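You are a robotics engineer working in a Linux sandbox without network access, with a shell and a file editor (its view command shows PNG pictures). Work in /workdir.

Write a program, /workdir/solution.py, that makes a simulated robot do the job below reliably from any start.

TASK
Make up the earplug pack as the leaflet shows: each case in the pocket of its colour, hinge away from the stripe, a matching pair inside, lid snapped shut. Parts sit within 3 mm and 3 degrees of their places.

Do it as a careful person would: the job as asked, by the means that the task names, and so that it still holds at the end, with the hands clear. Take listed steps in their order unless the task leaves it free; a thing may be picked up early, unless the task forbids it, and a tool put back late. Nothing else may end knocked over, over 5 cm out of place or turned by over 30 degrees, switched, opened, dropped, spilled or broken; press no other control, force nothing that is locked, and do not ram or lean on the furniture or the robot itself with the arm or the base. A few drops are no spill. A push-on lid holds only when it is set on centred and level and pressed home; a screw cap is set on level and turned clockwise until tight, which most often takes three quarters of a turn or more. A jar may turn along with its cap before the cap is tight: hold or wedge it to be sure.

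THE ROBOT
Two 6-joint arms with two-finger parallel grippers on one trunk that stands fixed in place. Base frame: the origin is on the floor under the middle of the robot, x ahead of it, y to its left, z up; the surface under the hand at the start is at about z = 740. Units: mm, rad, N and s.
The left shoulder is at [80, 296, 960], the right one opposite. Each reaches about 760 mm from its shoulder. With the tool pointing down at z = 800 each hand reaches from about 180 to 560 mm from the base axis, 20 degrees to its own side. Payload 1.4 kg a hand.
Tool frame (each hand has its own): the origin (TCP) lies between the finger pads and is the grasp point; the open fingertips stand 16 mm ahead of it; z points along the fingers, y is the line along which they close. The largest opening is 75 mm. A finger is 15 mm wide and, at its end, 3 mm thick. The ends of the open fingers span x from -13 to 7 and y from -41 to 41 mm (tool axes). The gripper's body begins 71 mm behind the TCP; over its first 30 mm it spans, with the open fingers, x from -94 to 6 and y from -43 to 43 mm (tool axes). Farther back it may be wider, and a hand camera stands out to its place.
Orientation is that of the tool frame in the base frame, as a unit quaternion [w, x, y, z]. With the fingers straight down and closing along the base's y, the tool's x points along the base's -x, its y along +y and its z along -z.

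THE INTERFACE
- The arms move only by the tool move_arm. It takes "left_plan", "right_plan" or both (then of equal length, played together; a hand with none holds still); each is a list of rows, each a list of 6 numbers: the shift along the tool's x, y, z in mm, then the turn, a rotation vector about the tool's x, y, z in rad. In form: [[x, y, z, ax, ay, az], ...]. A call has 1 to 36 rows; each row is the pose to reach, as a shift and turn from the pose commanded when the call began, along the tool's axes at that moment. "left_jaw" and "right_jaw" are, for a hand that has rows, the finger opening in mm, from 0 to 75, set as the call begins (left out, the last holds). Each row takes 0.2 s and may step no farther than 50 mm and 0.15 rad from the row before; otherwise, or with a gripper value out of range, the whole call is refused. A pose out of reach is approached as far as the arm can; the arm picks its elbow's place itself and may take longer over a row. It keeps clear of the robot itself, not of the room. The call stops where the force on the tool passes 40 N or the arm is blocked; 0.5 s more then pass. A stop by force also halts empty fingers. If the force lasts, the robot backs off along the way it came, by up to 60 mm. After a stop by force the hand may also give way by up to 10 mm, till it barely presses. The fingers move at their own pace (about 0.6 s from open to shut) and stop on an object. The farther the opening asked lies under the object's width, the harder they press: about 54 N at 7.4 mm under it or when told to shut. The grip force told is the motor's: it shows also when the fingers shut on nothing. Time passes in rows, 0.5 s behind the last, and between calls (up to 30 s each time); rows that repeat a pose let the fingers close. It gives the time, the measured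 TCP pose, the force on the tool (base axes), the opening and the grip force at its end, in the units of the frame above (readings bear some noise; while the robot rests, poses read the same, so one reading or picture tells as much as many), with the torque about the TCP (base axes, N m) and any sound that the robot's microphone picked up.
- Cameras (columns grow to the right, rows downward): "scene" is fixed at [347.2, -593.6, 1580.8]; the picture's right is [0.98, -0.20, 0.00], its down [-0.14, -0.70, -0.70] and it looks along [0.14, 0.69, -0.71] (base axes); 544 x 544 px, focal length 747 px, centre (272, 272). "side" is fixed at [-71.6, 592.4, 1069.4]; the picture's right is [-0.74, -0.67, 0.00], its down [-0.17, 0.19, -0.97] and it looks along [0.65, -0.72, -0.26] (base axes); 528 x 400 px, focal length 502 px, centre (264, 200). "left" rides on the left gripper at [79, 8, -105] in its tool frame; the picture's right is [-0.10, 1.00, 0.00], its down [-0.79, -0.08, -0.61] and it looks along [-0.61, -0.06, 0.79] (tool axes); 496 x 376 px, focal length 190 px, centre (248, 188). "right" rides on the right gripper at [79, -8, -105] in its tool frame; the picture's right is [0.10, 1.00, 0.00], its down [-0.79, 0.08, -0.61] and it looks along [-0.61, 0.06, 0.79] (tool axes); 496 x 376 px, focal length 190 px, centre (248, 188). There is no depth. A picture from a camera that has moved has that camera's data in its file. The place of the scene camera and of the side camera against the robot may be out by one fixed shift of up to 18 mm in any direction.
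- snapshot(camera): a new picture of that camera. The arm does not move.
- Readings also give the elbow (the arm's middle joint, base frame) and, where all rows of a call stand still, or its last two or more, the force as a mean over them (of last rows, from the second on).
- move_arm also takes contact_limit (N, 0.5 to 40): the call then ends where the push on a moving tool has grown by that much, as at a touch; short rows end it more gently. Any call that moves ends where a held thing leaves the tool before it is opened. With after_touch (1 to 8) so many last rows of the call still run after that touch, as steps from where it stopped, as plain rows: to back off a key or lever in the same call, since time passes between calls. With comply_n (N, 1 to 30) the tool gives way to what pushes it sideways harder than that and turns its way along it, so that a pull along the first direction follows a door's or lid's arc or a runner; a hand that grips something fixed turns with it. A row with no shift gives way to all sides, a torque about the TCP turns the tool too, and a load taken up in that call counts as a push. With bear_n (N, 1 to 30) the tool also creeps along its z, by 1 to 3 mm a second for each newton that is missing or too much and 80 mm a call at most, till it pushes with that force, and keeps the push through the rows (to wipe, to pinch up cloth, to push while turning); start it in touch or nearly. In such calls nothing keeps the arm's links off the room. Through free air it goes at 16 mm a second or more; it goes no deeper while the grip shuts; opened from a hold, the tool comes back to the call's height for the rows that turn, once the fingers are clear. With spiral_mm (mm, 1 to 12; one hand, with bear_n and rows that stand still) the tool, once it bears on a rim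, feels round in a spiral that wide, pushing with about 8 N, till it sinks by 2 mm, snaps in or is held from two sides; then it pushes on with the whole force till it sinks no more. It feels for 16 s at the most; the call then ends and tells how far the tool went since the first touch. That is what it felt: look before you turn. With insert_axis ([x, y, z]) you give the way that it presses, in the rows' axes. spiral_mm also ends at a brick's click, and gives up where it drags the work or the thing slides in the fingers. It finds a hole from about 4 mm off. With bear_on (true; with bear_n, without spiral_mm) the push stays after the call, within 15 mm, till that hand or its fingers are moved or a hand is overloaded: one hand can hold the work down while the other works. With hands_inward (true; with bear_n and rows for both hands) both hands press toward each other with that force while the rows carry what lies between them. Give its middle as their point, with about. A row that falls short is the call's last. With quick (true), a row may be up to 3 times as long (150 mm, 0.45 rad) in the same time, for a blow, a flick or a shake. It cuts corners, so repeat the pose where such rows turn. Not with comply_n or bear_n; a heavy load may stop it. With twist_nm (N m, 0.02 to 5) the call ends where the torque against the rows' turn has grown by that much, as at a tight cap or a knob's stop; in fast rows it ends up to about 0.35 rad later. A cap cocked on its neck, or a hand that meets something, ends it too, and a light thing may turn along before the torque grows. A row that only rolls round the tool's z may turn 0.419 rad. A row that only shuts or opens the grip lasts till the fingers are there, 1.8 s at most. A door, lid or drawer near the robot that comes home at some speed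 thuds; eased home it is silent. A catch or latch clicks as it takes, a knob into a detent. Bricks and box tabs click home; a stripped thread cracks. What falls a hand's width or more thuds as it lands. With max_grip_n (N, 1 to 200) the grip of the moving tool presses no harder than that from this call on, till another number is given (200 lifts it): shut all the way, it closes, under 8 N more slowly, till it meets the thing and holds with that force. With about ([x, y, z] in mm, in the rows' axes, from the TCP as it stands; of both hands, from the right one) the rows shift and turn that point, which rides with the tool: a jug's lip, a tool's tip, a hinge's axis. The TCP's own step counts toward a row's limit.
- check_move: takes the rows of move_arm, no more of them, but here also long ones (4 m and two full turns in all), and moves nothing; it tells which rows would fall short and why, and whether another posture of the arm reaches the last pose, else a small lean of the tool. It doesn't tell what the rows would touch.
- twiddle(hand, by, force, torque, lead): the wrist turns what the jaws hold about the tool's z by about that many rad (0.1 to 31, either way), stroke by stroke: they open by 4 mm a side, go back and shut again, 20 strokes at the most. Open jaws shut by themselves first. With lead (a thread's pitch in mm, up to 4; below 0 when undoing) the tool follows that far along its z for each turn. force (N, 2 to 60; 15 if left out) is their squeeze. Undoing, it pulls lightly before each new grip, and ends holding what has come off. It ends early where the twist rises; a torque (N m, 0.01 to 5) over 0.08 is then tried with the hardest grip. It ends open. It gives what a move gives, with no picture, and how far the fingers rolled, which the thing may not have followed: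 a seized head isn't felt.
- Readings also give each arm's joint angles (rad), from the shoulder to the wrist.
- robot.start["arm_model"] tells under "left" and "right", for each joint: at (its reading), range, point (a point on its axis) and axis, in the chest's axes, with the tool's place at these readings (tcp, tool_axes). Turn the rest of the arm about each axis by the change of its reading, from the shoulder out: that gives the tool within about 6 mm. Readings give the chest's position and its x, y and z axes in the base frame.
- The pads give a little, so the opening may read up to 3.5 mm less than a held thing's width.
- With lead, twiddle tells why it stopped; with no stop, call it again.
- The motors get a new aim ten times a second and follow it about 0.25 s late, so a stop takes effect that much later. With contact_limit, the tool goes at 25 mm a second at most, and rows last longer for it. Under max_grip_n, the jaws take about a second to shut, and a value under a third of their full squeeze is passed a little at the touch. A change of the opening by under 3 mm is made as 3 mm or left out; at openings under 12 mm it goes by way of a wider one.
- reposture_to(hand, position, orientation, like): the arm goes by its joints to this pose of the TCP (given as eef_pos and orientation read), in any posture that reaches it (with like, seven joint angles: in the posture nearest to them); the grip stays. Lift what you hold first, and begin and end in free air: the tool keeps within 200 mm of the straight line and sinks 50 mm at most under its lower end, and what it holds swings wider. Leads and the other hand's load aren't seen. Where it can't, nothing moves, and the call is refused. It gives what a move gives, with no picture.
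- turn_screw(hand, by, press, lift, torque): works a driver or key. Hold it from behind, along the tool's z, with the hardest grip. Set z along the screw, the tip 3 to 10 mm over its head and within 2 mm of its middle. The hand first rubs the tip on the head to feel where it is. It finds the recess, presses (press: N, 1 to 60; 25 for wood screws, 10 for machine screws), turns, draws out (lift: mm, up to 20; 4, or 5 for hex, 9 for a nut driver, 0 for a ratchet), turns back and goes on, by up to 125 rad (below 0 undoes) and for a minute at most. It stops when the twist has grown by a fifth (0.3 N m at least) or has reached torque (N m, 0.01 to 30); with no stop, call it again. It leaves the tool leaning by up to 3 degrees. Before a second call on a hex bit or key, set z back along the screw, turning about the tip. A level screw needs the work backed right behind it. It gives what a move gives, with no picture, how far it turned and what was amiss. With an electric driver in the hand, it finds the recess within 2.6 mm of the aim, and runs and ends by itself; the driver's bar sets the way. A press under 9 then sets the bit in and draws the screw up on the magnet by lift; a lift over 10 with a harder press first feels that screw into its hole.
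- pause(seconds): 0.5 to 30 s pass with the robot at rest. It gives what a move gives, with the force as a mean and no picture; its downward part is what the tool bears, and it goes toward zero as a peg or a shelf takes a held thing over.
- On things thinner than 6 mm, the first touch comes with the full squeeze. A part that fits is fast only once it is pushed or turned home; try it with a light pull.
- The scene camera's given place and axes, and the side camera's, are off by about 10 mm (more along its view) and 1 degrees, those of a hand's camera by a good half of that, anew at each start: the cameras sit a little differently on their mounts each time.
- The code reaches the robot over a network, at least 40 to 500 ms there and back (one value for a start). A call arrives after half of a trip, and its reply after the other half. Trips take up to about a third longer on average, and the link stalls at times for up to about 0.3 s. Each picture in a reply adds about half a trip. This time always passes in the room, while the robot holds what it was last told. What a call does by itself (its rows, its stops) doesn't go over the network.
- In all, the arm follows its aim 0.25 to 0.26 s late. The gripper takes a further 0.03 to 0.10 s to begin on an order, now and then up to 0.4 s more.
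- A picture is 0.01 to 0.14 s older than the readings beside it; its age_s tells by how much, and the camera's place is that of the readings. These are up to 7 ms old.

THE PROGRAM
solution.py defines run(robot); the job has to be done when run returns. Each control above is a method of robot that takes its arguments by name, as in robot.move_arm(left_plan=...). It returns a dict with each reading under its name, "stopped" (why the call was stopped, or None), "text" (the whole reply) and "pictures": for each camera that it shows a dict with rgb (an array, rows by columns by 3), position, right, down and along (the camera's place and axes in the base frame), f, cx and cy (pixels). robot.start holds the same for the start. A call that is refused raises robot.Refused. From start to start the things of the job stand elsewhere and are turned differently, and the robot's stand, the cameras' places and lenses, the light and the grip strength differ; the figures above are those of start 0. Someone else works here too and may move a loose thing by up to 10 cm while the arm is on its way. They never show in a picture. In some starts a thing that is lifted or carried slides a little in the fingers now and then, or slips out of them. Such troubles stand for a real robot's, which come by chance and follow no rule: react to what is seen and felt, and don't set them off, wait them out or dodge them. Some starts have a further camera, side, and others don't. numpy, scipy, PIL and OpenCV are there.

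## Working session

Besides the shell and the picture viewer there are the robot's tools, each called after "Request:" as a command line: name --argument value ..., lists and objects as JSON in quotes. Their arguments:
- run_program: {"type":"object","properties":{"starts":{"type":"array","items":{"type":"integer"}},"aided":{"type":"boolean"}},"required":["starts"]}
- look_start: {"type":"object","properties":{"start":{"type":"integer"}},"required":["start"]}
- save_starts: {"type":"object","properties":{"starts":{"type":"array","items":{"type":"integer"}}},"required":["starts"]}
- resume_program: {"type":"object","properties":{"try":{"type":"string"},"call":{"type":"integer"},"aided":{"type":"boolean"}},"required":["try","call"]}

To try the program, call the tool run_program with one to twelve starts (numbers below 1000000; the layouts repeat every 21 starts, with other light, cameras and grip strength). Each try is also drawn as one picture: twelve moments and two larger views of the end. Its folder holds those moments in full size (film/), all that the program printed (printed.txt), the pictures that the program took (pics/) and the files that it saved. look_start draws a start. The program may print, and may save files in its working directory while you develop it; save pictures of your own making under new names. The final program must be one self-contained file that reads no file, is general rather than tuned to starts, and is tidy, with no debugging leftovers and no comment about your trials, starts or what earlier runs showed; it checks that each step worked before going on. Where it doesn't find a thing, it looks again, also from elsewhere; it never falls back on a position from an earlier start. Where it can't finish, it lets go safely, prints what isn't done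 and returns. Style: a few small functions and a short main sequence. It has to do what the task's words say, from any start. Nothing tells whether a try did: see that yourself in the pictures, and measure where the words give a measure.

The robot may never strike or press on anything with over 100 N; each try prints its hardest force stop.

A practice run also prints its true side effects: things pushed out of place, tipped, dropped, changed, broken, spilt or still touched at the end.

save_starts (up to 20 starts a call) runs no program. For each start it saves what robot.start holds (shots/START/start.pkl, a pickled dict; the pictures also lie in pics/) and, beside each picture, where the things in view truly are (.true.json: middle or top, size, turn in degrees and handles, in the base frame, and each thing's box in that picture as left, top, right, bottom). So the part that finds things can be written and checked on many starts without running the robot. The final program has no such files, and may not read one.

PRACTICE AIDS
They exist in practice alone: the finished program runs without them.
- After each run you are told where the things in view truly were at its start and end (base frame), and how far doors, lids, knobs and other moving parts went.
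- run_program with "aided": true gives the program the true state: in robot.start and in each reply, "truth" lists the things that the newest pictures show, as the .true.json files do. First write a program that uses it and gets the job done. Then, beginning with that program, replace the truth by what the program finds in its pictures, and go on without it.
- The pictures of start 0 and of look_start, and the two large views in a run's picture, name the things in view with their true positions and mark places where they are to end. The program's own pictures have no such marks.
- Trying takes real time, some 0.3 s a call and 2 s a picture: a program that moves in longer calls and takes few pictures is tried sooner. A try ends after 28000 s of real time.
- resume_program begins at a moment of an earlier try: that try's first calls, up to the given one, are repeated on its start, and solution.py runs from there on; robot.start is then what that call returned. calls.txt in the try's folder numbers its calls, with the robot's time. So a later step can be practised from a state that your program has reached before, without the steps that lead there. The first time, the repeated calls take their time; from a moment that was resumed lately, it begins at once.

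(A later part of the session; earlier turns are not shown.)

```bash
cd /workdir; cat p1_geom.py p2_shapes.py p3_view.py
```

```text
"""Makes up the earplug pack: cases into their pockets, a pair of plugs into each, lids shut."""
from contextlib import suppress
from copy import copy
from dataclasses import dataclass, replace
from itertools import product

import cv2
import numpy as np
from scipy.spatial.transform import Rotation

cv2.setNumThreads(1)

# ---------------------------------------------------------------- poses (4 x 4 matrices, mm)


def turn(vector):
    return Rotation.from_rotvec(vector).as_matrix()


def turn_vector(matrix):
    return Rotation.from_matrix(matrix[:3, :3]).as_rotvec()


def pose(position=(0, 0, 0), axes=np.eye(3)):
    result = np.eye(4)
    result[:3, :3], result[:3, 3] = axes, position
    return result


def step_pose(step):
    """The pose that a shift and a rotation vector lead to."""
    return pose(step[:3], turn(step[3:6]))


def flat_pose(x, y, z, yaw=0.0):
    return pose((x, y, z), turn([0, 0, yaw]))


def inverse(frame):
    return pose(-frame[:3, :3].T @ frame[:3, 3], frame[:3, :3].T)


def apply(frame, points):
    return np.asarray(points, float) @ frame[:3, :3].T + frame[:3, 3]


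def shifted(frame, shift):
    return pose(frame[:3, 3] + shift, frame[:3, :3])


def at_height(frame, z):
    return shifted(frame, [0, 0, z - frame[2, 3]])


def yaw_of(frame):
    """The heading of a frame, judged by its y axis."""
    return np.arctan2(-frame[0, 1], frame[1, 1])


def hand_axes(lean, yaw=0.0, roll=0.0):
    """Fingers down and closing along y, leant outward, rolled about x and turned about z."""
    return turn([0, 0, yaw]) @ turn([roll, 0, 0]) @ turn([0, -lean, 0]) @ np.diag([-1.0, 1, -1])



# ---------------------------------------------------------------- shapes
# The board's frame has its origin in the middle of the board's top, with x towards the leaflet.
# A case has its origin under its middle and its hinge at +x; a plug has its tip at +x.

COLOURS = ("red", "yellow", "green", "blue")
BOARD_HEIGHT, TABLE = 751.0, -11.0
BOARD_HALF = np.array([109.3, 278.9])
TRAY_X, TRAY_HALF, TRAY_TOP = 30.0, np.array([33.25, 114.2]), 7.8
POCKET_X, POCKET_YS, POCKET_FLOOR = 35.0, (82.5, 27.5, -27.5, -82.5), 3.5
STRIPE_X = 5.9
LEAFLET_FOOT, LEAFLET_SLOPE = 135.0, 0.65
STANDS = np.array([(-72.0, side * (60.0 + 48 * k)) for side in (1, -1) for k in range(4)])
STAND_TOP, PLUG_ON_STAND, PLUG_RADIUS = 10.9, 14.5, 5.7
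CASE_HALF, CASE_HEIGHT, CASE_FLOOR, LID_DEPTH = 17.5, 10.3, 2.4, 5.7
HINGE = np.array([17.9, 0, CASE_HEIGHT])
LID_OPEN = np.radians(146.8)


def oblong(half_x, half_y, z, pieces=(1, 1)):
    """The corners of a level rectangle, clockwise from above, with its sides cut into pieces."""
    ends = np.array([(-half_x, -half_y, z), (-half_x, half_y, z), (half_x, half_y, z), (half_x, -half_y, z)])
    return np.vstack([np.linspace(ends[k - 1], ends[k], pieces[(k + 1) % 2], endpoint=False) for k in range(4)])


def rounded_square(half, radius, z):
    angles = np.radians([90 * quarter + 30 * k for quarter in range(4) for k in range(4)])
    centres = (half - radius) * np.repeat([(1, 1), (-1, 1), (-1, -1), (1, -1)], 4, axis=0)
    return np.column_stack([centres + radius * np.column_stack([np.cos(angles), np.sin(angles)]), np.full(16, z)])


def fixture_shape():
    """The board, tray, stripes and plug stands: corners, edges, what lies inside those, stands."""
    loops = [(oblong(*BOARD_HALF, 0, (14, 6)) - [0.4, 0, 0], "wood"),
             (oblong(*TRAY_HALF, TRAY_TOP, (6, 2)) + [TRAY_X, 0, 0], "white")]
    loops += [(oblong(4.97, 16.95, TRAY_TOP + 0.1) + [STRIPE_X, y, 0], "paint") for y in POCKET_YS]
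    corners, edges, inside = [], [], []
    for loop, material in loops:
        numbers = len(corners) + np.arange(len(loop))
        edges += zip(numbers, np.roll(numbers, -1))
        inside += [material] * len(loop)
        corners += list(loop)
    stands = len(corners) + np.arange(8 * len(STANDS)).reshape(-1, 8)
    for x, y in STANDS:
        corners += list(np.vstack([oblong(6.8, 9.3, z) for z in (0, STAND_TOP)]) + [x - 2.6, y, 0])
    return np.array(corners), np.array(edges), np.array(inside), stands


FIXTURE, FIXTURE_EDGES, FIXTURE_INSIDE, STAND_PARTS = fixture_shape()
TRAY_PART = np.unique(FIXTURE_EDGES[FIXTURE_INSIDE != "wood"])

# The coloured core of a case (its rims are nearly clear), then the lines where its light floors end.
CASE_BODY = np.vstack([rounded_square(16.9, 6.4, 1.5), rounded_square(15.6, 4.6, 11.3),
                       [(-17.5, -11, 10.25), (-17.5, 11, 10.25), (16.2, 9, 2), (16.2, -9, 2)]])
CASE_LID = np.vstack([rounded_square(17.1, 6.6, CASE_HEIGHT), rounded_square(17.1, 7.2, CASE_HEIGHT + 4.8),
                      [(-15.85, 9, CASE_HEIGHT + 5.5), (-15.85, -9, CASE_HEIGHT + 5.5)]])
CASE_LINES = np.array([(32, 33), (34, 35), (68, 69)])
PLUG = np.array([(x, radius * np.cos(angle), radius * np.sin(angle)) for angle in np.arange(16) * np.pi / 8
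                 for x, radius in ((-12.1, 4.4), (-10.5, 5.9), (-3.5, 5.6), (2.1, 5.3), (9.2, 4.3), (10.9, 2.9))])

# A finger's outline in the tool's frame: down its outer edge, over the tip and up its far edge.
FINGER = np.array([(6, 15.8, -32), (6, 11.6, -22), (6, 7.4, -12), (6, 5.3, -1), (6, 4.0, 6), (6, 2.8, 13), (6, 1.95, 16),
                   (6, 0, 16), (-5.2, 0, 16), (-10.8, 0, 10), (-17.1, 0, 3), (-22.5, 0, -5), (-37.5, 0, -28)]) + [0, 0.4, 0]
FINGER_ROOT = np.array([(6, 0, -12), (6, 7.8, -12), (-27, 0, -12), (6, 27, -55), (6, 0, -55), (-60, 0, -55)])
PALM = np.array([(x, y, z) for x in (-94, 6) for y in (-65, 65) for z in (-50, -75)])
HAND_CAMERA = np.array([(94, y, z) for y in (-20, 0, 20) for z in (-92, -118)])
FINGERTIP = np.array([6.0, 0, 16])


def both_fingers(corners, opening):
    finger = corners + [0, opening / 2, 0]
    return finger * [1, -1, 1], finger[::-1]


@dataclass(eq=False)
class Thing:
    """A case or a plug, and its pose on the board."""
    kind: str
    colour: str
    pose: np.ndarray
    lid: float = LID_OPEN
    lost: bool = False
    placed: bool = False

    def __str__(self):
        return f"{self.colour} {self.kind}"

    def parts(self):
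        return [np.arange(96)] if self.kind == "plug" else [np.arange(32), np.arange(36, 68)]

    def corners(self, lid_change=0.0):
        if self.kind == "plug":
            return PLUG
        return np.vstack([CASE_BODY, (CASE_LID - HINGE) @ turn([0, self.lid + lid_change, 0]).T + HINGE])


class Scene:
    """What is known of the board: its things, its pockets' colours, and how its tray has shifted."""

    def __init__(self):
        self.cases = {colour: Thing("case", colour, pose(), lost=True) for colour in COLOURS}
        self.plugs = {colour: [Thing("plug", colour, pose(), lost=True) for _ in range(2)] for colour in COLOURS}
        self.things = list(self.cases.values()) + sum(self.plugs.values(), [])
        self.pocket_ys, self.tray = {}, pose()

    def known(self, but=None):
        return [thing for thing in self.things if not thing.lost and thing is not but]

    def pocket(self, colour):
        return self.tray @ flat_pose(POCKET_X, self.pocket_ys[colour], POCKET_FLOOR)

# ---------------------------------------------------------------- pictures and outline fitting

TINTS = {"red": (3.0, 1.5), "yellow": (-1.5, -3.0), "green": (-3.5, -2.0), "blue": (-1.5, 2.5)}


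def ramp(value, low, high):
    return np.clip((value - low) / (high - low), 0, 1)


class View:
    """A picture, its camera's pose, and how much each pixel looks like each material."""

    def __init__(self, picture):
        self.rgb = picture["rgb"].astype(np.float32)
        self.focal = picture["f"]
        self.centre = np.array([picture["cx"], picture["cy"]]) - 0.5
        axes = np.column_stack([picture[name] for name in ("right", "down", "along")])
        self.camera = pose(picture["position"], Rotation.from_matrix(axes).as_matrix())
        self.hidden = np.zeros(self.rgb.shape[:2], np.uint8)
        soft = cv2.GaussianBlur(self.rgb, (0, 0), 0.7) + 3
        warm, cold = np.log(soft[..., 0] / soft[..., 1]), np.log(soft[..., 2] / soft[..., 1])
        light = soft.max(axis=2)
        lit = ramp(light, 10, 18)
        self.looks = {
            "red": ramp(warm, 0.6, 0.9) * ramp(cold, -1.3, -1.0) * lit,
            "yellow": ramp(cold, -0.8, -1.15) * ramp(warm, -0.1, 0.1) * ramp(warm, 0.85, 0.65) * lit,
            "green": ramp(warm, -0.1, -0.45) * ramp(warm + cold, -0.62, -0.9) * ramp(cold, 0.0, -0.2) * lit,
            "blue": ramp(cold, -0.05, 0.25) * ramp(warm, 0.1, -0.1) * lit,
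            "wood": ramp(warm - cold, 0.42, 0.6) * ramp(warm, 0.0, 0.12) * ramp(warm, 0.7, 0.55)
            * ramp(cold, -1.1, -0.85) * ramp(light, 20, 45),
            "white": ramp(np.hypot(warm - 0.1, cold + 0.15), 0.36, 0.22) * ramp(light, 35, 80),
            "dark": ramp(light, 85, 50),
            "light": 2.5 * np.log(light),
        }
        self.looks["paint"] = np.max([self.looks[colour] for colour in COLOURS], axis=0)
        for colour, (by_warm, by_cold) in TINTS.items():
            self.looks[colour + " tint"] = by_warm * warm + by_cold * cold

    def project(self, points):
        """Pixels of points given in the camera's frame."""
        return self.centre + self.focal * points[..., :2] / np.maximum(points[..., 2:], 5.0)

    def pixels(self, points):
        return self.project(apply(inverse(self.camera), points))

    def on_plane(self, pixels, height):
        """Where the rays of these pixels meet a level plane."""
        rays = np.insert((np.asarray(pixels) - self.centre) / self.focal, 2, 1.0, axis=-1)
        rays = rays @ self.camera[:3, :3].T
        return self.camera[:3, 3] + rays * (height - self.camera[2, 3]) / np.minimum(rays[..., 2:], -1e-3)

    def shows(self, pixels):
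        return sample(1 - self.hidden, pixels, cv2.INTER_NEAREST) > 0

    def cover(self, mask, points, margin):
        """Marks the outline of a convex body (camera frame) in a mask."""
        hull = np.round(cv2.convexHull(self.project(points).astype(np.float32))).astype(np.int32)
        cv2.fillConvexPoly(mask, hull, 1)
        if margin:
            cv2.polylines(mask, [hull], True, 1, 2 * margin)


def sample(image, pixels, how=cv2.INTER_LINEAR):
    spots = np.asarray(pixels, np.float32)
    values = cv2.remap(image, spots.reshape(len(spots), -1, 2), None, how)
    return values.reshape(spots.shape[:-1] + image.shape[2:])


def edge_points(view, corners, edges, spacing=3.0):
    """Spreads points over edges (pairs of corner numbers, the inside on their right in the picture).

    Gives each point's edge and its share of the way along it."""
    first, last = corners[edges[:, 0]], corners[edges[:, 1]]
    counts = np.ceil(np.linalg.norm(view.project(last) - view.project(first), axis=1) / spacing)
    counts = np.clip(counts, 1, 40).astype(int)
    which = np.repeat(np.arange(len(edges)), counts)
    rank = np.arange(len(which)) - np.repeat(np.cumsum(counts) - counts, counts)
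    ahead = np.minimum(first[which, 2], last[which, 2]) > 15
    return which[ahead], ((rank + 0.5) / counts[which])[ahead]


def find_edges(view, pixels, normals, inside, reach):
    """Seeks, along each normal, the edge at which the given material ends: its offset and trust."""
    steps = np.arange(-2 * reach - 6, 2 * reach + 7) / 2
    spots = pixels[:, None] + steps[:, None] * normals[:, None]
    along = 0.8 * normals[:, None, ::-1] * [1, -1]
    colour = sum(sample(view.rgb, spots + k * along) for k in (-1, 0, 1)) / 3
    look = np.zeros(spots.shape[:2])
    for name in set(inside):
        look[inside == name] = sample(view.looks[name], spots[inside == name])
    count = len(steps) - 12

    def at(values, *shifts):
        return sum(values[:, 6 + k:6 + k + count] for k in shifts) / len(shifts)

    within, beyond = at(colour, -3, -4), at(colour, 3, 4)
    change = at(colour, 1, 2) - at(colour, -1, -2)
    strength = np.linalg.norm(change / (within + beyond + 24), axis=2)
    darker = ramp(within.sum(axis=2) / (beyond.sum(axis=2) + 1), 1.3, 1.9) * np.isin(inside, ("wood", "white"))[:, None]
    ends = at(look, -3, -4, -5) - at(look, 3, 4, 5) * (1 - darker)
    seen = view.shows(spots)
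    score = ends * np.sqrt(ramp(strength, 0.03, 0.5)) * (at(seen * 1.0, -4, 0, 4) == 1)
    best = np.argmax(score * (1 - 0.4 * (steps[6:-6] / reach) ** 2), axis=1)
    rows = np.arange(len(pixels))[:, None]
    near = colour[rows, best[:, None] + np.arange(2, 11)]
    span = near[:, -2:].mean(axis=1) - near[:, :2].mean(axis=1)
    slope = np.maximum(np.einsum("nkc,nc->nk", np.diff(near, axis=1), span), 0) ** 2 + 1e-9
    fine = slope @ (np.arange(8) - 3.5) / slope.sum(axis=1) / 2
    return steps[6:-6][best] + fine, ramp(score[rows[:, 0], best], 0.12, 0.5)


class Outline:
    """Points on the edges that a model shows in a view."""

    def __init__(self, view, corners, edges, inside, keep=None):
        which, share = edge_points(view, corners, edges)
        self.view, self.edges, self.share, self.inside = view, edges[which], share[:, None], inside[which]
        self.pixels = self.place(corners)
        ends = view.project(corners[self.edges])
        way = ends[:, 1] - ends[:, 0]
        self.normals = way[:, ::-1] * [1, -1] / (np.linalg.norm(way, axis=1, keepdims=True) + 1e-9)
        if len(which):
            good = view.shows(self.pixels) & (keep(self.pixels, which) if keep else True)
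            for name in ("edges", "share", "inside", "pixels", "normals"):
                setattr(self, name, getattr(self, name)[good])

    def place(self, corners):
        return self.view.project(corners[self.edges[:, 0]] * (1 - self.share) + corners[self.edges[:, 1]] * self.share)

    def best_shift(self, reach):
        """The shift in the picture that best brings the outline onto its materials' borders."""
        steps = np.arange(-reach, reach + 1, 2.0)
        shifts = np.stack(np.meshgrid(steps, steps), axis=-1).reshape(-1, 2)
        score = np.zeros(len(shifts))
        for name in set(self.inside) - {"light"}:
            chosen = np.flatnonzero(self.inside == name)[::2]
            spots, out = self.pixels[chosen] + shifts[:, None], 2.5 * self.normals[chosen]
            look = self.view.looks[name.split()[0]]
            gain = (sample(look, spots - out) - sample(look, spots + out)) * self.view.shows(spots + out)
            score += gain.sum(axis=1) * (2 if name == "paint" else 1)
        return shifts[np.argmax(score * (1 - 0.1 * (shifts ** 2).sum(axis=1) / reach ** 2))]


def fit(models, spread, reaches, search=0):
    """Fits numbers to the outlines seen. A model is (view, corners(numbers), outline(corners)).

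    The numbers start at zero and are held there by their spread. Gives them, the share of the
    outline that was found, and their remaining covariance."""
    spread = np.asarray(spread, float)
    numbers, share, information = np.zeros(len(spread)), 0.0, np.diag(spread ** -2.0)
    for reach in ([None] if search else []) + list(reaches):
        slopes, gaps, trusts, worths = [], [], [], []
        for view, corners, outline_of in models:
            outline = outline_of(corners(numbers))
            if len(outline.pixels) < 4:
                continue
            if reach is None:
                gap, trust = outline.normals @ outline.best_shift(search), np.ones(len(outline.pixels))
            else:
                gap, trust = find_edges(view, outline.pixels, outline.normals, outline.inside, reach)
            moved = [outline.place(corners(numbers + nudge)) - outline.pixels for nudge in np.diag(spread * 0.01)]
            slopes.append(np.einsum("knc,nc->nk", moved, outline.normals) / (spread * 0.01))
            gaps.append(gap), trusts.append(trust)
            worths.append(np.where(outline.inside == "light", 6.0 if (reach or 9) < 5 else 0.0, 1.0))
        if not gaps:
            return numbers, 0.0, np.diag(spread ** 2)
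        slope, gap, trust = np.vstack(slopes), np.concatenate(gaps), np.concatenate(trusts)
        change, scale = np.zeros(len(spread)), max(0.4, (reach or 20) / 4)
        for widen in (4, 2, 1, 1):
            miss = gap - slope @ change
            weight = trust * np.concatenate(worths) / (1 + (miss / (widen * scale)) ** 2) ** 2 / (2 * scale) ** 2
            information = slope.T * weight @ slope + np.diag(spread ** -2.0)
            change = np.linalg.solve(information, slope.T * weight @ gap - numbers / spread ** 2)
        numbers = numbers + change
        share = float(np.mean((trust > 0.3) & (np.abs(gap - slope @ change) < 1.0)))
    return numbers, share, np.linalg.inv(information)


def hull_edges(view, corners, numbers):
    hull = numbers[cv2.convexHull(view.project(corners[numbers]).astype(np.float32), returnPoints=False)[:, 0]]
    return np.column_stack([hull, np.roll(hull, -1)])


def body_outline(view, corners, parts, material, lines=()):
    """The outline of a body made of convex parts (lists of corner numbers), and its light borders."""
    hulls = [hull_edges(view, corners, part) for part in parts]
    owner = np.concatenate([np.full(len(hull), k) for k, hull in enumerate(hulls)] + [np.full(len(lines), -1)])

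    def outermost(pixels, which):
        good = np.ones(len(pixels), bool)
        for k, part in enumerate(parts if len(parts) > 1 else []):
            mask = np.zeros_like(view.hidden)
            view.cover(mask, corners[part], 2)
            good &= np.isin(owner[which], (k, -1)) | (sample(mask, pixels, cv2.INTER_NEAREST) == 0)
        return good

    return Outline(view, corners, np.vstack(hulls + list(lines)), np.where(owner < 0, "light", material), outermost)
```

```bash
cd /workdir; cat p4_find.py p5_arm.py
```

```text
# ---------------------------------------------------------------- finding things in a picture

GOOD_MATCH, CLEAR_MATCH = 0.57, 0.7


def hide_hand(view, mount, opening):
    to_camera = inverse(mount)
    for part in both_fingers(FINGER[2:-1], opening) + both_fingers(FINGER_ROOT, opening) + (PALM,):
        view.cover(view.hidden, apply(to_camera, part), 1)


def with_things_hidden(view, things):
    result = copy(view)
    result.hidden = view.hidden.copy()
    for thing in things:
        corners = apply(inverse(view.camera) @ thing.pose, thing.corners())
        for part in thing.parts() if corners[:, 2].min() > 20 else []:
            view.cover(result.hidden, corners[part], 1)
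    return result


def fit_mount(mount, shots):
    """Corrects the camera's pose on the hand by the fingers, seen in (view, opening) shots."""
    steps = np.column_stack([np.arange(len(FINGER) - 1), np.arange(1, len(FINGER))])
    edges = np.vstack([steps, steps + len(FINGER)])

    def model(view, opening):
        fingers = np.vstack(both_fingers(FINGER, opening))
        return (view, lambda numbers: apply(inverse(mount @ step_pose(numbers)), fingers),
                lambda corners: Outline(view, corners, edges, np.full(len(edges), "dark")))

    numbers, share, _ = fit([model(*shot) for shot in shots], [5, 5, 8, 0.008, 0.008, 0.008], [8, 6, 4, 3, 2], 20)
    return mount @ step_pose(numbers), share


def board_pattern(x, y):
    """How much wood, and how much paint, speaks for the board at these points of its frame."""
    def within(centre_x, centre_y, half):
        return (np.abs(x - centre_x) < half[0]) & (np.abs(y - centre_y) < half[1])

    wood = 2.0 * within(0, 0, BOARD_HALF) - within(0, 0, BOARD_HALF + 30) - 4.0 * within(TRAY_X, 0, TRAY_HALF)
    paint = sum(6.0 * within(STRIPE_X, pocket_y, (9, 20)) for pocket_y in POCKET_YS)
    return wood, paint


def rough_board_pose(view):
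    """Where the board lies in the frame that the view's camera is given in."""
    cell = 5.0
    xs, ys = np.arange(0, 1000, cell), np.arange(-750, 750, cell)
    points = np.stack(np.meshgrid(xs, ys, [BOARD_HEIGHT], indexing="ij"), axis=-1)[:, :, 0]
    pixels = view.pixels(points)
    seen = view.shows(pixels) & (apply(inverse(view.camera), points)[..., 2] > 50)
    maps = [(2 * sample(view.looks["wood"], pixels) - 1) * seen, sample(view.looks["paint"], pixels) * seen]
    x, y = np.meshgrid(np.arange(-54, 55) * cell, np.arange(-70, 71) * cell, indexing="ij")
    found = []
    for yaw in np.radians(np.arange(-30, 31, 3)):
        pattern = board_pattern(x * np.cos(yaw) + y * np.sin(yaw), y * np.cos(yaw) - x * np.sin(yaw))
        score = sum(cv2.matchTemplate(layer, weights.astype(np.float32), cv2.TM_CCORR) for layer, weights in zip(maps, pattern))
        row, column = np.unravel_index(np.argmax(score), score.shape)
        found.append((score.max(), xs[row + 54], ys[column + 70], yaw))
    _, x, y, yaw = max(found)
    return flat_pose(x, y, BOARD_HEIGHT, yaw)


def tray_step(numbers):
    return flat_pose(numbers[0], numbers[1], 0, numbers[2])


def fit_camera(view, tray, root, doubt):
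    """Fits six numbers for the camera (root makes a step of them) and three for the tray's shift."""
    def corners_for(numbers):
        corners = FIXTURE.copy()
        corners[TRAY_PART] = apply(tray @ tray_step(numbers[6:]), corners[TRAY_PART])
        return apply(inverse(view.camera @ step_pose(root @ numbers[:6])), corners)

    def outline_of(corners):
        stands = [hull_edges(view, corners, part)[:, ::-1] for part in STAND_PARTS if corners[part, 2].min() > 20]
        edges = np.vstack([FIXTURE_EDGES] + stands)
        return Outline(view, corners, edges, np.append(FIXTURE_INSIDE, ["wood"] * (len(edges) - len(FIXTURE_EDGES))))

    reaches = [reach for reach in (14, 10, 8, 6) if reach < 2 * doubt] + [5, 3, 2]
    return fit([(view, corners_for, outline_of)], [1] * 6 + [0.3, 0.3, 0.002], reaches, 30 if doubt > 6 else 0)


def overlap(view, thing):
    """The share of a thing's outline that its colour fills, less the share that spills round it."""
    corners = apply(inverse(view.camera) @ thing.pose, thing.corners())
    if corners[:, 2].min() < 20:
        return 0.0
    inner, outer = np.zeros_like(view.hidden), np.zeros_like(view.hidden)
    for part in thing.parts():
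        view.cover(inner, corners[part], 0)
        view.cover(outer, corners[part], 4)
    look, seen = view.looks[thing.colour], view.hidden == 0
    inside, around = (inner > 0) & seen, (outer > inner) & seen
    return float((look[inside].sum() - look[around].sum()) / max(inside.sum(), 30))


def fit_thing(views, thing, spread, search=0):
    """Fits a thing's pose and lid; spread tells how far each may be off. Gives it and its share."""
    def model(view):
        start = inverse(view.camera) @ thing.pose
        x, y, z = inverse(start)[:3, 3]
        from_front = thing.kind == "case" and -x > abs(y) and z > 0.35 * np.hypot(x, y)
        lines = CASE_LINES[:3 if thing.lid > 2 else 2 if thing.lid > 1.2 else 0] if from_front else []
        return (view, lambda numbers: apply(start @ step_pose(numbers), thing.corners(numbers[6])),
                lambda corners: body_outline(view, corners, thing.parts(), thing.colour + " tint", lines))

    reaches = [6, 4, 3, 2] if search else [4, 3, 2]
    numbers, share, _ = fit([model(view) for view in views], np.maximum(spread, 1e-4), reaches, search)
    return replace(thing, pose=thing.pose @ step_pose(numbers), lid=thing.lid + numbers[6]), share


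def rest_height(kind, x, y):
    """The height of the origin of a thing that lies at this place."""
    lift = PLUG_RADIUS if kind == "plug" else 0.0
    to_pocket = max(abs(x - POCKET_X), min(abs(y - pocket_y) for pocket_y in POCKET_YS))
    if kind == "plug" and np.all(np.abs(STANDS - [x, y]) < [10, 8], axis=1).any():
        return PLUG_ON_STAND
    if to_pocket < (14 if kind == "plug" else 2.5):
        return POCKET_FLOOR + (CASE_FLOOR + lift if kind == "plug" else 0)
    if np.all(np.abs([x - TRAY_X, y]) < TRAY_HALF):
        return TRAY_TOP + lift
    return lift + (0.0 if np.all(np.abs([x, y]) < BOARD_HALF) else TABLE)


def fit_lying(view, thing, search=0):
    """Fits a thing that lies level. Gives it and how well it matches the picture."""
    thing, share = fit_thing([view], thing, [6, 6, 0, 0, 0, 0.2, 0.005], search)
    return thing, (2 * share + overlap(view, thing)) / 3


def guesses(view, kind, colour, pixel):
    """Ways in which a thing could lie so that the middle of its colour shows at a pixel."""
    middle = np.array([17.0, 0, 10] if kind == "case" else [-1.0, 0, 0])
    places = [(*STANDS[0],), (POCKET_X, POCKET_YS[0]), (STRIPE_X, 0), (-50, 0), (-200, 0)]
    for height, yaw in product({rest_height(kind, *place) for place in places}, np.radians(np.arange(0, 360, 20))):
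        x, y, _ = view.on_plane(pixel, height + middle[2]) - turn([0, 0, yaw]) @ middle
        if rest_height(kind, x, y) == height:
            yield Thing(kind, colour, flat_pose(x, y, height, yaw))


def on_stand(thing):
    return thing.pose[2, 3] > STAND_TOP and np.abs(STANDS - thing.pose[:2, 3]).max(axis=1).min() < 2.5 and abs(yaw_of(thing.pose)) < 0.3


def spot_things(view, kind, colour):
    """All things of a kind and colour that a view shows, each with how well it matches."""
    mask = (view.looks[colour] > 0.4) & (view.hidden == 0)
    mask = cv2.morphologyEx(mask.astype(np.uint8), cv2.MORPH_CLOSE, np.ones((3, 3)))
    _, _, sizes, middles = cv2.connectedComponentsWithStats(mask)
    smallest, largest = (700, 4000) if kind == "case" else (50, 520)
    found = []
    for size, pixel in zip(sizes[1:, cv2.CC_STAT_AREA], middles[1:]):
        point = view.on_plane(pixel, TRAY_TOP)
        area = size * (apply(inverse(view.camera), point)[2] / view.focal) ** 2
        on_stripe = abs(point[0] - STRIPE_X) < 4 and min(abs(point[1] - y) for y in POCKET_YS) < 6
        if smallest < area < largest and -220 < point[0] < 135 and abs(point[1] - view.camera[1, 3]) < 170 and not on_stripe:
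            ranked = sorted(guesses(view, kind, colour, pixel), key=lambda guess: -overlap(view, guess))
            fits = [fit_lying(view, guess) for guess in ranked[:4]]
            found += sorted(fits, key=lambda fitted: -fitted[1] - 0.15 * on_stand(fitted[0]))[:1]
    return found


def sight(view, thing, scene):
    """Finds a thing in a view, at its last place or else anywhere. Tells whether it is there."""
    view = with_things_hidden(view, [other for other in scene.known(but=thing) if other.colour == thing.colour])
    found = [] if thing.lost else [fit_lying(view, thing)]
    if not found or found[0][1] < CLEAR_MATCH:
        found += spot_things(view, thing.kind, thing.colour)
    best, match = max(found + [(thing, 0.0)], key=lambda fitted: fitted[1])
    thing.pose, thing.lost = best.pose if match > GOOD_MATCH else thing.pose, match <= GOOD_MATCH
    return not thing.lost


def stripes_in(view):
    """The pockets whose stripes a view shows, by colour."""
    found = {}
    for y, colour in product(POCKET_YS, COLOURS):
        pixels = view.pixels([(STRIPE_X, y + shift, TRAY_TOP) for shift in np.linspace(-12, 12, 9)])
        if np.mean(sample(view.looks[colour], pixels) * view.shows(pixels)) > 0.5:
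            found[colour] = y
    return found


def plugs_in(view, pocket):
    """How far to the left of a case's middle each plug in it lies, told by the plug's dark grooves."""
    ys = np.arange(-15, 15.1, 0.5)
    spots = np.stack(np.meshgrid(np.arange(-9, 14, 0.5), ys, [CASE_FLOOR + 1.5 * PLUG_RADIUS], indexing="ij"), axis=-1)
    light = np.log(sample(view.rgb.max(axis=2), view.pixels(apply(pocket, spots[:, :, 0]))) + 3)
    grooves = cv2.morphologyEx(cv2.GaussianBlur(light, (0, 0), 1), cv2.MORPH_BLACKHAT, np.ones((11, 1)))
    score = np.convolve(grooves.mean(axis=0), np.ones(15) / 15, "same") * (np.abs(ys) < 12)
    least, found = max(0.045, score.max() / 2.5), []
    while score.max() > least:
        found.append(ys[np.argmax(score)])
        score[np.abs(ys - found[-1]) < 10] = 0
    return found


# ---------------------------------------------------------------- the arms

JOINTS = [0, 1, 3, 4, 5, 6]
# How far each joint trails its command, when turning backward and forward.
FRICTION = np.array([(6.8, 32.5, 16, 15.5, 12, 11.5), (7.4, 25, 13, 13.5, 14, 12)]) * 1e-3
SCATTER = np.array([2, 4.5, 9, 5.5, 2, 2]) * 1e-3  # how far from its goal a joint that has moved comes to rest
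STIFFNESS = np.array([80, 80, 80, 20, 20, 10]) * 1e3  # N mm per rad
SHOULDER = np.eye(6)[1]
JOINT_DOUBT, BOARD_DOUBT = [0.015, 0.02, 0.02, 0.05, 0.05, 0.05], [30, 30, 8, 0.015, 0.015, 0.06]


class Trouble(Exception):
    """A step did not work out."""


def difference(target, frame):
    """The shift and the rotation vector that lead from a frame to a target."""
    return np.append(target[:3, 3] - frame[:3, 3], turn_vector(target[:3, :3] @ frame[:3, :3].T))


def moved_by(frame, change):
    return pose(frame[:3, 3] + change[:3], turn(change[3:]) @ frame[:3, :3])


class Chain:
    """An arm's kinematics in the base frame."""

    def __init__(self, model, chest):
        self.home, self.limits = np.array(model["at"])[JOINTS], np.array(model["range"])[JOINTS]
        self.limits[2, 0] = 0.3
        self.points = np.array(model["point"])[JOINTS] + chest
        self.axes = np.array(model["axis"])[JOINTS]
        self.axes /= np.linalg.norm(self.axes, axis=1, keepdims=True)
        self.end = pose(np.add(model["tcp"], chest), Rotation.from_matrix(np.transpose(model["tool_axes"])).as_matrix())

    def tool(self, joints):
        return self.tool_and_slopes(joints)[0]

    def tool_and_slopes(self, joints):
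        frame, axes, points = np.eye(4), [], []
        for axis, point, rotation in zip(self.axes, self.points, turn(self.axes * (joints - self.home)[:, None])):
            axes.append(frame[:3, :3] @ axis), points.append(apply(frame, point))
            frame = frame @ pose(point - rotation @ point, rotation)
        tool = frame @ self.end
        return tool, np.hstack([np.cross(axes, tool[:3, 3] - points), axes]).T

    def load(self, joints):
        """The joints' friction against its usual size: the shoulder's grows with the wrist's reach."""
        lifts = self.tool_and_slopes(joints)[1][2]
        return 1 + SHOULDER * (lifts[3] - lifts[1] - 450) / 490

    def solve(self, target, joints):
        """The joint angles for a pose, sought from the given ones, and how far they miss it."""
        weights = np.array([1, 1, 1, 200, 200, 200.0])
        for _ in range(30):
            tool, slopes = self.tool_and_slopes(joints)
            miss, slopes = difference(target, tool) * weights, slopes * weights[:, None]
            if np.linalg.norm(miss) < 0.02:
                break
            step = np.linalg.solve(slopes.T @ slopes + 4 * np.eye(6), slopes.T @ miss)
            joints = np.clip(joints + step * min(1, 0.4 / np.abs(step).max()), *self.limits.T)
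        return joints, np.linalg.norm(miss)


class Arm:
    """One arm, steered by where its fingertips truly are on the board.

    A Kalman filter learns the errors of the joint readings and of the board's pose from each
    picture of the hand's camera."""

    def __init__(self, robot, side, scene):
        self.robot, self.side, self.scene, self.reading = robot, side, scene, robot.start
        self.friction, self.parked, self.sees_board, self.clicks = FRICTION.copy(), False, False, 0
        self.sign = 1 if side == "left" else -1
        self.chain = Chain(robot.start["arm_model"][side], robot.start["chest position"])
        self.aim = self.chain.tool(self.joints)
        camera = View(robot.start["pictures"][side]).camera
        self.mount, self.tool_from_camera = inverse(self.aim) @ camera, apply(inverse(camera), robot.start[side + "_eef_pos"])
        self.board, self.errors, self.residue = np.eye(4), np.zeros(12), np.zeros(6)
        self.doubt = np.diag(JOINT_DOUBT + BOARD_DOUBT) ** 2

    @property
    def joints(self):
        return np.array(self.reading[self.side + "_joint angles"])[JOINTS]

    @property
    def opening(self):
        return self.reading[self.side + "_gripper_width"]

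    @property
    def tips(self):
        """The frame between the fingertips' lowest corners, on the board."""
        return moved_by(self.tips_for(self.joints, self.errors), self.residue)

    def tips_for(self, joints, errors):
        return inverse(self.board @ step_pose(errors[6:])) @ self.chain.tool(joints + errors[:6]) @ pose(FINGERTIP)

    def joints_for(self, tips, near):
        tool = self.board @ step_pose(self.errors[6:]) @ moved_by(tips, -self.residue) @ pose(-FINGERTIP)
        joints, miss = self.chain.solve(tool, near + self.errors[:6])
        return joints - self.errors[:6], miss

    def slopes(self, joints):
        """How the fingertips' frame shifts and turns with each joint."""
        here = self.tips_for(joints, self.errors)
        return np.column_stack([difference(self.tips_for(joints + nudge, self.errors), here) for nudge in np.eye(6) * 1e-4]) * 1e4

    def reaches(self, tips, straightest_elbow):
        if abs(yaw_of(tips)) > 2.3:
            return False
        joints, miss = self.joints_for(tips, np.array([0, 0.6, 1.5, 0.7, 1.57, 0]))
        room = np.minimum(joints - self.chain.limits[:, 0], self.chain.limits[:, 1] - joints)
        return miss < 0.5 and room.min() > 0.05 and joints[2] > straightest_elbow

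    def note(self, reading):
        self.reading = reading
        self.clicks += "click" in str(reading.get("heard"))

    def play(self, commands, opening=None, **options):
        """Sends rows of joint commands, as the poses that they stand for."""
        poses = [self.aim]
        for command in commands:
            last, target = poses[-1], self.chain.tool(np.clip(command, *self.chain.limits.T))
            change = difference(target, last)
            count = int(max(np.linalg.norm(change[:3]) / 48, np.linalg.norm(change[3:]) / 0.145)) + 1
            poses += [moved_by(last, change * (k + 1) / count) for k in range(count)]
        if opening is not None:
            options[self.side + "_jaw"] = float(np.clip(opening, 0, 75))
        for first in range(1, len(poses), 36):
            rows = poses[first:first + 36]
            steps = [inverse(self.aim) @ target for target in rows]
            options[self.side + "_plan"] = [[*step[:3, 3], *turn_vector(step)] for step in steps]
            self.parked = False
            self.note(self.robot.move_arm(**options))
            self.aim = self.chain.tool(self.joints) if self.reading["stopped"] else rows[-1]
            if self.reading["stopped"]:
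                raise Trouble(f"the {self.side} arm stopped: {self.reading['stopped']}")

    def follow(self, path, touching=False, **options):
        """Runs along joint angles, leading each moving joint by what friction holds it back."""
        path = np.vstack([self.joints, path])
        ways = np.clip(np.diff(path, axis=0) / 0.0003, -1, 1)
        lead = ways * np.where(ways > 0, self.friction[1], self.friction[0]) * [self.chain.load(joints) for joints in path[1:]]
        rows = path[1:] + lead
        self.play([path[0] + 0.8 * lead[0], *rows, rows[-1], rows[-1], path[-1]], **options)
        short = np.clip((path[-1] - self.joints) * ways[-1], -0.008, 0.008) * (np.abs(ways[-1]) == 1) * (not touching)
        self.friction[(ways[-1] > 0) * 1, np.arange(6)] += 0.35 * short
        self.friction = np.clip(self.friction, 0.6 * FRICTION, 1.5 * FRICTION)

    def trace(self, poses, **options):
        """Takes the fingertips through poses that lie close together."""
        joints, path = self.joints, []
        for target in poses:
            joints, miss = self.joints_for(target, joints)
            path.append(joints)
        if miss > 3:
            raise Trouble(f"the {self.side} arm can't reach there")
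        self.follow(path, **options)

    def go(self, target, pace=20.0, **options):
        """Takes the fingertips to a pose along a straight line, at about pace mm a row."""
        change = difference(target, self.tips)
        count = int(np.clip(max(np.linalg.norm(change[:3]) / pace, np.linalg.norm(change[3:]) / 0.05) + 1, 2, 32))
        shares = (1 - np.cos(np.linspace(0, np.pi, count + 1)[1:])) / 2
        self.trace([moved_by(self.tips, change * share) for share in shares], **options)

    def nudge(self, change, weights):
        """Makes a small change of pose with just those joints whose scatter is worth it."""
        slopes, wanted = weights @ self.slopes(self.joints), weights @ change
        choices = []
        for used in list(product((0, 1), repeat=6))[1:]:
            part = slopes * used
            step = np.linalg.solve(part.T @ part + 400 * np.eye(6), part.T @ wanted)
            choices.append((np.sum((wanted - part @ step) ** 2) + 0.4 * np.sum((SCATTER * part) ** 2), step))
        step = min(choices, key=lambda choice: choice[0])[1]
        self.follow(self.joints + np.outer([0.5, 1], step))

    def swing(self, joints):
        """How the fingertips' frame changes with each millimetre that the shoulder alone raises it."""
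        change = self.slopes(joints) @ SHOULDER
        return change / change[2]

    def lower(self, depth):
        """Lowers the fingertips by the shoulder alone, so that the other joints add no scatter."""
        step = -depth * SHOULDER / (self.slopes(self.joints)[2] @ SHOULDER)
        count = int(abs(depth) / 3) + 1
        self.follow(self.joints + np.outer(np.arange(1, count + 1) / count, step), touching=True)

    def press(self, force):
        """Presses straight down on what the fingertips touch, then eases off."""
        strain = self.slopes(self.joints)[2] * -force / STIFFNESS
        self.play(self.joints + np.outer([0.25, 0.5, 0.7, 0.85, 1, 1, 1, 0.7, 0.35, 0], strain))

    def set_fingers(self, opening, rows=3, **options):
        self.play([self.joints] * rows, opening, **options)

    def snapshot(self):
        """Takes a picture that goes with the readings: where the arm has crept on, both are taken anew."""
        for _ in range(3):
            view = View(self.robot.snapshot(camera=self.side)["pictures"][self.side])
            read = np.array(self.reading[self.side + "_eef_pos"])
            if np.linalg.norm(apply(view.camera, self.tool_from_camera) - read) < 1.8:
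                break
            self.note(self.robot.pause(seconds=0.5))
            if np.linalg.norm(self.reading[self.side + "_eef_pos"] - read) < 0.6:
                break
        return view

    def camera_for(self, errors):
        return self.tips_for(self.joints, errors) @ pose(-FINGERTIP) @ self.mount

    def find_mount(self):
        """Finds the camera's place on the hand from the fingers, seen at two openings."""
        shots = [(self.snapshot(), self.opening)]
        self.set_fingers(75)
        mount, share = fit_mount(self.mount, shots + [(self.snapshot(), self.opening)])
        if share < 0.4:
            raise Trouble(f"the {self.side} camera doesn't find the fingers")
        self.mount = mount

    def find_board(self):
        """Finds the board afresh, wherever it lies in the camera's view."""
        self.board, self.errors[6:], self.residue = np.eye(4), 0, np.zeros(6)
        self.doubt = np.diag(JOINT_DOUBT + BOARD_DOUBT) ** 2
        view = self.snapshot()
        hide_hand(view, self.mount, self.opening)
        view.camera = self.camera_for(self.errors)
        self.board = rough_board_pose(view)
        return self.look(view)

    def look(self, view=None):
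        """Takes a picture and finds the hand's place from it. Gives it, placed on the board."""
        view = view or self.snapshot()
        hide_hand(view, self.mount, self.opening)
        view.camera = self.camera_for(self.errors)
        steps = [inverse(view.camera) @ self.camera_for(self.errors + nudge) for nudge in np.eye(12) * 1e-4]
        slopes = np.array([[*step[:3, 3], *turn_vector(step)] for step in steps]).T * 1e4
        passing = slopes[:, :6] @ slopes[:, :6].T * 1.2e-3 ** 2 + np.diag([0.4, 0.4, 0.4, 0.002, 0.002, 0.002]) ** 2
        root = np.linalg.cholesky(slopes @ self.doubt @ slopes.T + passing)
        doubt = 3 * np.linalg.norm(root * np.array([1.5, 1.5, 0.5, 190, 190, 100])[:, None]) / np.sqrt(2)
        numbers, share, remaining = fit_camera(with_things_hidden(view, self.scene.known()), self.scene.tray, root, doubt)
        self.sees_board = share > 0.45
        if not self.sees_board:
            raise Trouble(f"the {self.side} camera doesn't find the board")
        self.scene.tray = self.scene.tray @ tray_step(numbers[6:])
        numbers, remaining = numbers[:6], remaining[:6, :6]
        gain = self.doubt @ slopes.T @ np.linalg.inv(root).T
        self.errors = self.errors + gain @ numbers
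        self.doubt = self.doubt - gain @ (np.eye(6) - remaining) @ gain.T + np.diag([4e-4] * 6 + [0.1] * 3 + [0] * 3) ** 2
        view.camera = view.camera @ step_pose(root @ numbers)
        self.residue = difference(view.camera @ inverse(self.mount) @ pose(FINGERTIP), self.tips_for(self.joints, self.errors))
        return view
```

```bash
cd /workdir; cat p6_hand.py
```

```text
# ---------------------------------------------------------------- picking, placing and shutting

TRAVEL, OVER_LIDS = 45.0, 64.0  # the fingertips' height on the way, and where they cross an open lid
HOVER = 10.0  # how far above its place a thing is lined up
LID_REACH = 37.7  # from a hinge to the fingers that touch the free edge of its lid


@dataclass
class Grip:
    """A way to hold a thing."""
    width: float  # the opening that the fingers read on it
    ready: float  # the opening on the way down to it
    release: float  # the opening that lets it go
    squeeze: float
    leeway: tuple  # how far from their place the fingertips may be
    pose: np.ndarray = None  # of the fingertips, on the thing


@dataclass
class Landing:
    """How a kind of thing is lowered into its place."""
    fit: tuple  # how far from over its place it may be when it is lowered
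    lowest: float  # the least height of the fingertips there
    sink: float  # how far it is steered beyond its place
    leeway: tuple  # how far from its place it may be let go


GRIPS = {"case": Grip(34.3, 47, 44, 15, (2.5, 1.2, 0.9)), "wall": Grip(1.0, 15, 12, 10, (2.0, 1.5, 0.9)),
         "plug": Grip(10.7, 21, 14, 10, (1.8, 1.2, 0.8))}
LANDINGS = {"case": Landing((1.0, 0.7, 3), 0, 2, (2.2, 2.0, 2.1)), "plug": Landing((1.4, 0.8, 3), 16.0, 0, (2.2, 1.3, 1.3))}


def grips(thing, by_wall=False):
    """The ways to hold a thing, the best first: across it, and on demand by one wall of a case."""
    spots = [(thing.kind, (0, 0, 6.5) if thing.kind == "case" else (-5.5, 0, -0.8), 0)]
    if by_wall and thing.kind == "case":
        spots += [("wall", (-16.7, 0, 6.5), np.pi / 2), ("wall", (0, 16.7, 6.5), 0), ("wall", (0, -16.7, 6.5), 0)]
    for (name, middle, heading), flip, lean in product(spots, (0, np.pi), np.radians([28, 33, 38, 43, 15, 5])):
        yield replace(GRIPS[name], pose=flat_pose(*middle, heading + flip) @ pose((-3, 0, 0), hand_axes(lean)))


def clearance(scene, thing, grip):
    """How far the open hand keeps from other things on its way down to a grip."""
    hand = apply(thing.pose @ grip.pose @ pose(-FINGERTIP), np.vstack(both_fingers(FINGER, grip.ready) + (PALM, HAND_CAMERA)))
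    bodies = [FIXTURE[part] for part in (TRAY_PART, *STAND_PARTS)]
    bodies += [apply(other.pose, other.corners())[part] for other in scene.known(but=thing) for part in other.parts()]
    gaps = [-cv2.pointPolygonTest(cv2.convexHull(body[:, :2].astype(np.float32)), (x, y), True)
            for body in bodies for x, y, z in hand if z < body[:, 2].max()]
    return min(gaps + list(LEAFLET_FOOT + LEAFLET_SLOPE * hand[:, 2] - hand[:, 0]))


def weights_for(leeway, heading=0.0, swing=np.zeros(6)):
    """Weighs a change of pose by its leeway, as it will stand after a swing has undone its height."""
    shear = np.eye(6) - np.outer(swing * [1, 1, 0, 1, 1, 1], np.eye(6)[2])
    return np.kron(np.eye(2), turn([0, 0, -heading])) @ shear / np.array([*leeway, *np.radians([2.5, 3, 1.5])])[:, None]


def rise(arm, height=TRAVEL):
    if arm.tips[2, 3] < height - 8:
        arm.go(at_height(arm.tips, height), pace=10)


def travel(arm, target, height=TRAVEL, **options):
    """Rises, then goes over to a pose above the target."""
    rise(arm)
    arm.go(at_height(target, height), **options)


def settle(arm, aim, weights):
    """Corrects the hand until it is where aim(), which looks anew each time, wants it."""
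    for tries in range(10):
        change = difference(aim(), arm.tips)
        if np.abs(weights @ change).max() < 1 + 0.1 * tries:
            return
        arm.nudge(change, weights)
    raise Trouble(f"the {arm.side} hand doesn't get to its place")


def holds(arm, grip):
    return abs(arm.opening - grip.width) < 2.5


def pick(arm, thing, grip):
    """Grips a thing. Gives the grip as it has turned out."""
    def aim():
        seen, match = fit_lying(arm.look(), thing)
        if match < 0.45:
            raise Trouble(f"the {thing} isn't where it was")
        if thing.kind == "case":
            thing.pose = seen.pose
        return thing.pose @ grip.pose

    travel(arm, thing.pose @ grip.pose, opening=grip.ready)
    before = thing.pose
    if not sight(arm.look(), thing, arm.scene):
        raise Trouble(f"the {thing} isn't where it was")
    change = difference(thing.pose, before)
    if np.linalg.norm(change[:3]) > 6 or abs(change[5]) > 0.3:
        raise Trouble(f"the {thing} has moved")
    arm.go(shifted(thing.pose @ grip.pose, [0, 0, 1]), pace=8)
    settle(arm, aim, weights_for(grip.leeway, yaw_of(arm.tips)))
    square = flat_pose(*grip.pose[:3, 3], yaw_of(grip.pose))
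    offset = inverse(thing.pose @ square) @ arm.tips
    arm.set_fingers(0, rows=6, max_grip_n=grip.squeeze)
    if not holds(arm, grip):
        arm.set_fingers(grip.ready)
        raise Trouble(f"the fingers missed the {thing}")
    return replace(grip, pose=square @ pose(offset[:3, 3] * [1, 0, 1], hand_axes(np.arctan2(offset[0, 2], -offset[2, 2]))))


def look_at_held(arm, thing, grip):
    """Looks how a thing lies in the fingers, in case that it has slid. Gives their pose on it."""
    thing.pose = arm.tips @ inverse(grip.pose)
    view = arm.look()
    if not holds(arm, grip):
        raise Trouble(f"the {thing} has slipped out")
    thing.pose = arm.tips @ inverse(grip.pose)
    if thing.kind == "case" or thing.pose[0, 3] < -30:
        thing.pose = fit_thing([view], thing, [0.15, 0.3, 1.0, 0.003, 0.02, 0.02, 0.005])[0].pose
    return inverse(thing.pose) @ arm.tips


def let_go(arm, thing, grip, place):
    arm.set_fingers(grip.release)
    thing.pose = place
    arm.lower(-8)
    rise(arm)


def set_down(arm, thing, grip, place):
    """Sets a held thing down on the bare board."""
    target = place @ grip.pose
    travel(arm, target)
    with suppress(Trouble):
        look_at_held(arm, thing, grip)
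    arm.go(shifted(target, [0, 0, 5]), pace=8)
    arm.lower(arm.tips[2, 3] - target[2, 3])
    let_go(arm, thing, grip, place)


def put(arm, thing, grip, goal):
    """Fits a held thing into its place, goal()."""
    landing = LANDINGS[thing.kind]

    def aim(height, hold):
        target = goal() @ hold
        target = at_height(target, max(target[2, 3], landing.lowest))
        return shifted(moved_by(target, swing * (height - 2)), [0, 0, 2]) if height else target

    def land(gap):
        for _ in range(3):
            arm.lower(gap + landing.sink)
            *aside, gap = -difference(aim(0, look_at_held(arm, thing, grip)), arm.tips)[:3]
            if gap < leeway[2]:
                break
        return np.all(np.abs([*aside, gap]) < leeway)

    swing = arm.swing(arm.joints_for(goal() @ grip.pose, arm.joints)[0])
    if thing.kind == "plug":
        travel(arm, shifted(aim(0, grip.pose), [-45 - aim(0, grip.pose)[0, 3], 0, 0]))
        grip = replace(grip, pose=look_at_held(arm, thing, grip))
    travel(arm, aim(HOVER, grip.pose))
    for tries in range(6):
        leeway = np.array(landing.leeway) * (1 + 0.1 * tries)
        arm.go(aim(HOVER, look_at_held(arm, thing, grip)), pace=8)
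        settle(arm, lambda: aim(HOVER, look_at_held(arm, thing, grip)), weights_for(landing.fit, swing=swing))
        if land(arm.tips[2, 3] - aim(0, inverse(thing.pose) @ arm.tips)[2, 3]):
            return let_go(arm, thing, grip, goal())
    raise Trouble(f"the {thing} doesn't go down into its place")


def lid_path(case, lean):
    """Poses for the fingers, whose near edges push a lid's free edge up and towards its hinge.

    Pushed so, the case stays down in its pocket. Once the lid lies along the fingers, their tips
    carry it on round until it is flat."""
    outward = np.exp(1j * lean)
    run_up = LID_REACH * np.exp(1j * (np.pi - LID_OPEN)) + outward * np.array([7 - 19j, 6 - 16j, 4.5 - 13j, 2.5 - 9.5j, -5.5j, -3 - 1.5j])
    sweep = (LID_REACH - 3.5) * np.exp(1j * np.linspace(np.radians(39), lean + np.radians(81), 14)) - 2
    tips = np.append(run_up, sweep) - 10j * outward
    carry_on = abs(tips[-1] + 2) * np.exp(1j * np.linspace(np.angle(tips[-1] + 2), np.radians(162), 8)[1:]) - 2
    return [case.pose @ pose(HINGE + (tip.real, 0, tip.imag), hand_axes(lean)) for tip in np.append(tips, carry_on)]


def shut_lid(arm, path):
    """Swings a lid over and, without letting it spring back, presses it home till it clicks."""
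    def aim():
        arm.look()
        return path[0]

    rise(arm, OVER_LIDS + 3)
    travel(arm, path[0], OVER_LIDS, opening=14)
    arm.go(shifted(aim(), [1, 0, 10]), pace=8)
    arm.go(aim(), pace=4)
    settle(arm, aim, weights_for((2, 2, 2)))
    clicks = arm.clicks
    arm.trace(path[1:], touching=True)
    for force in (7, 11, 16, 22):
        if arm.clicks == clicks and arm.tips[2, 3] > 19:
            arm.press(force)
    arm.lower(-8)
    arm.go(shifted(arm.tips, [-8, 0, 28]), pace=8)
```

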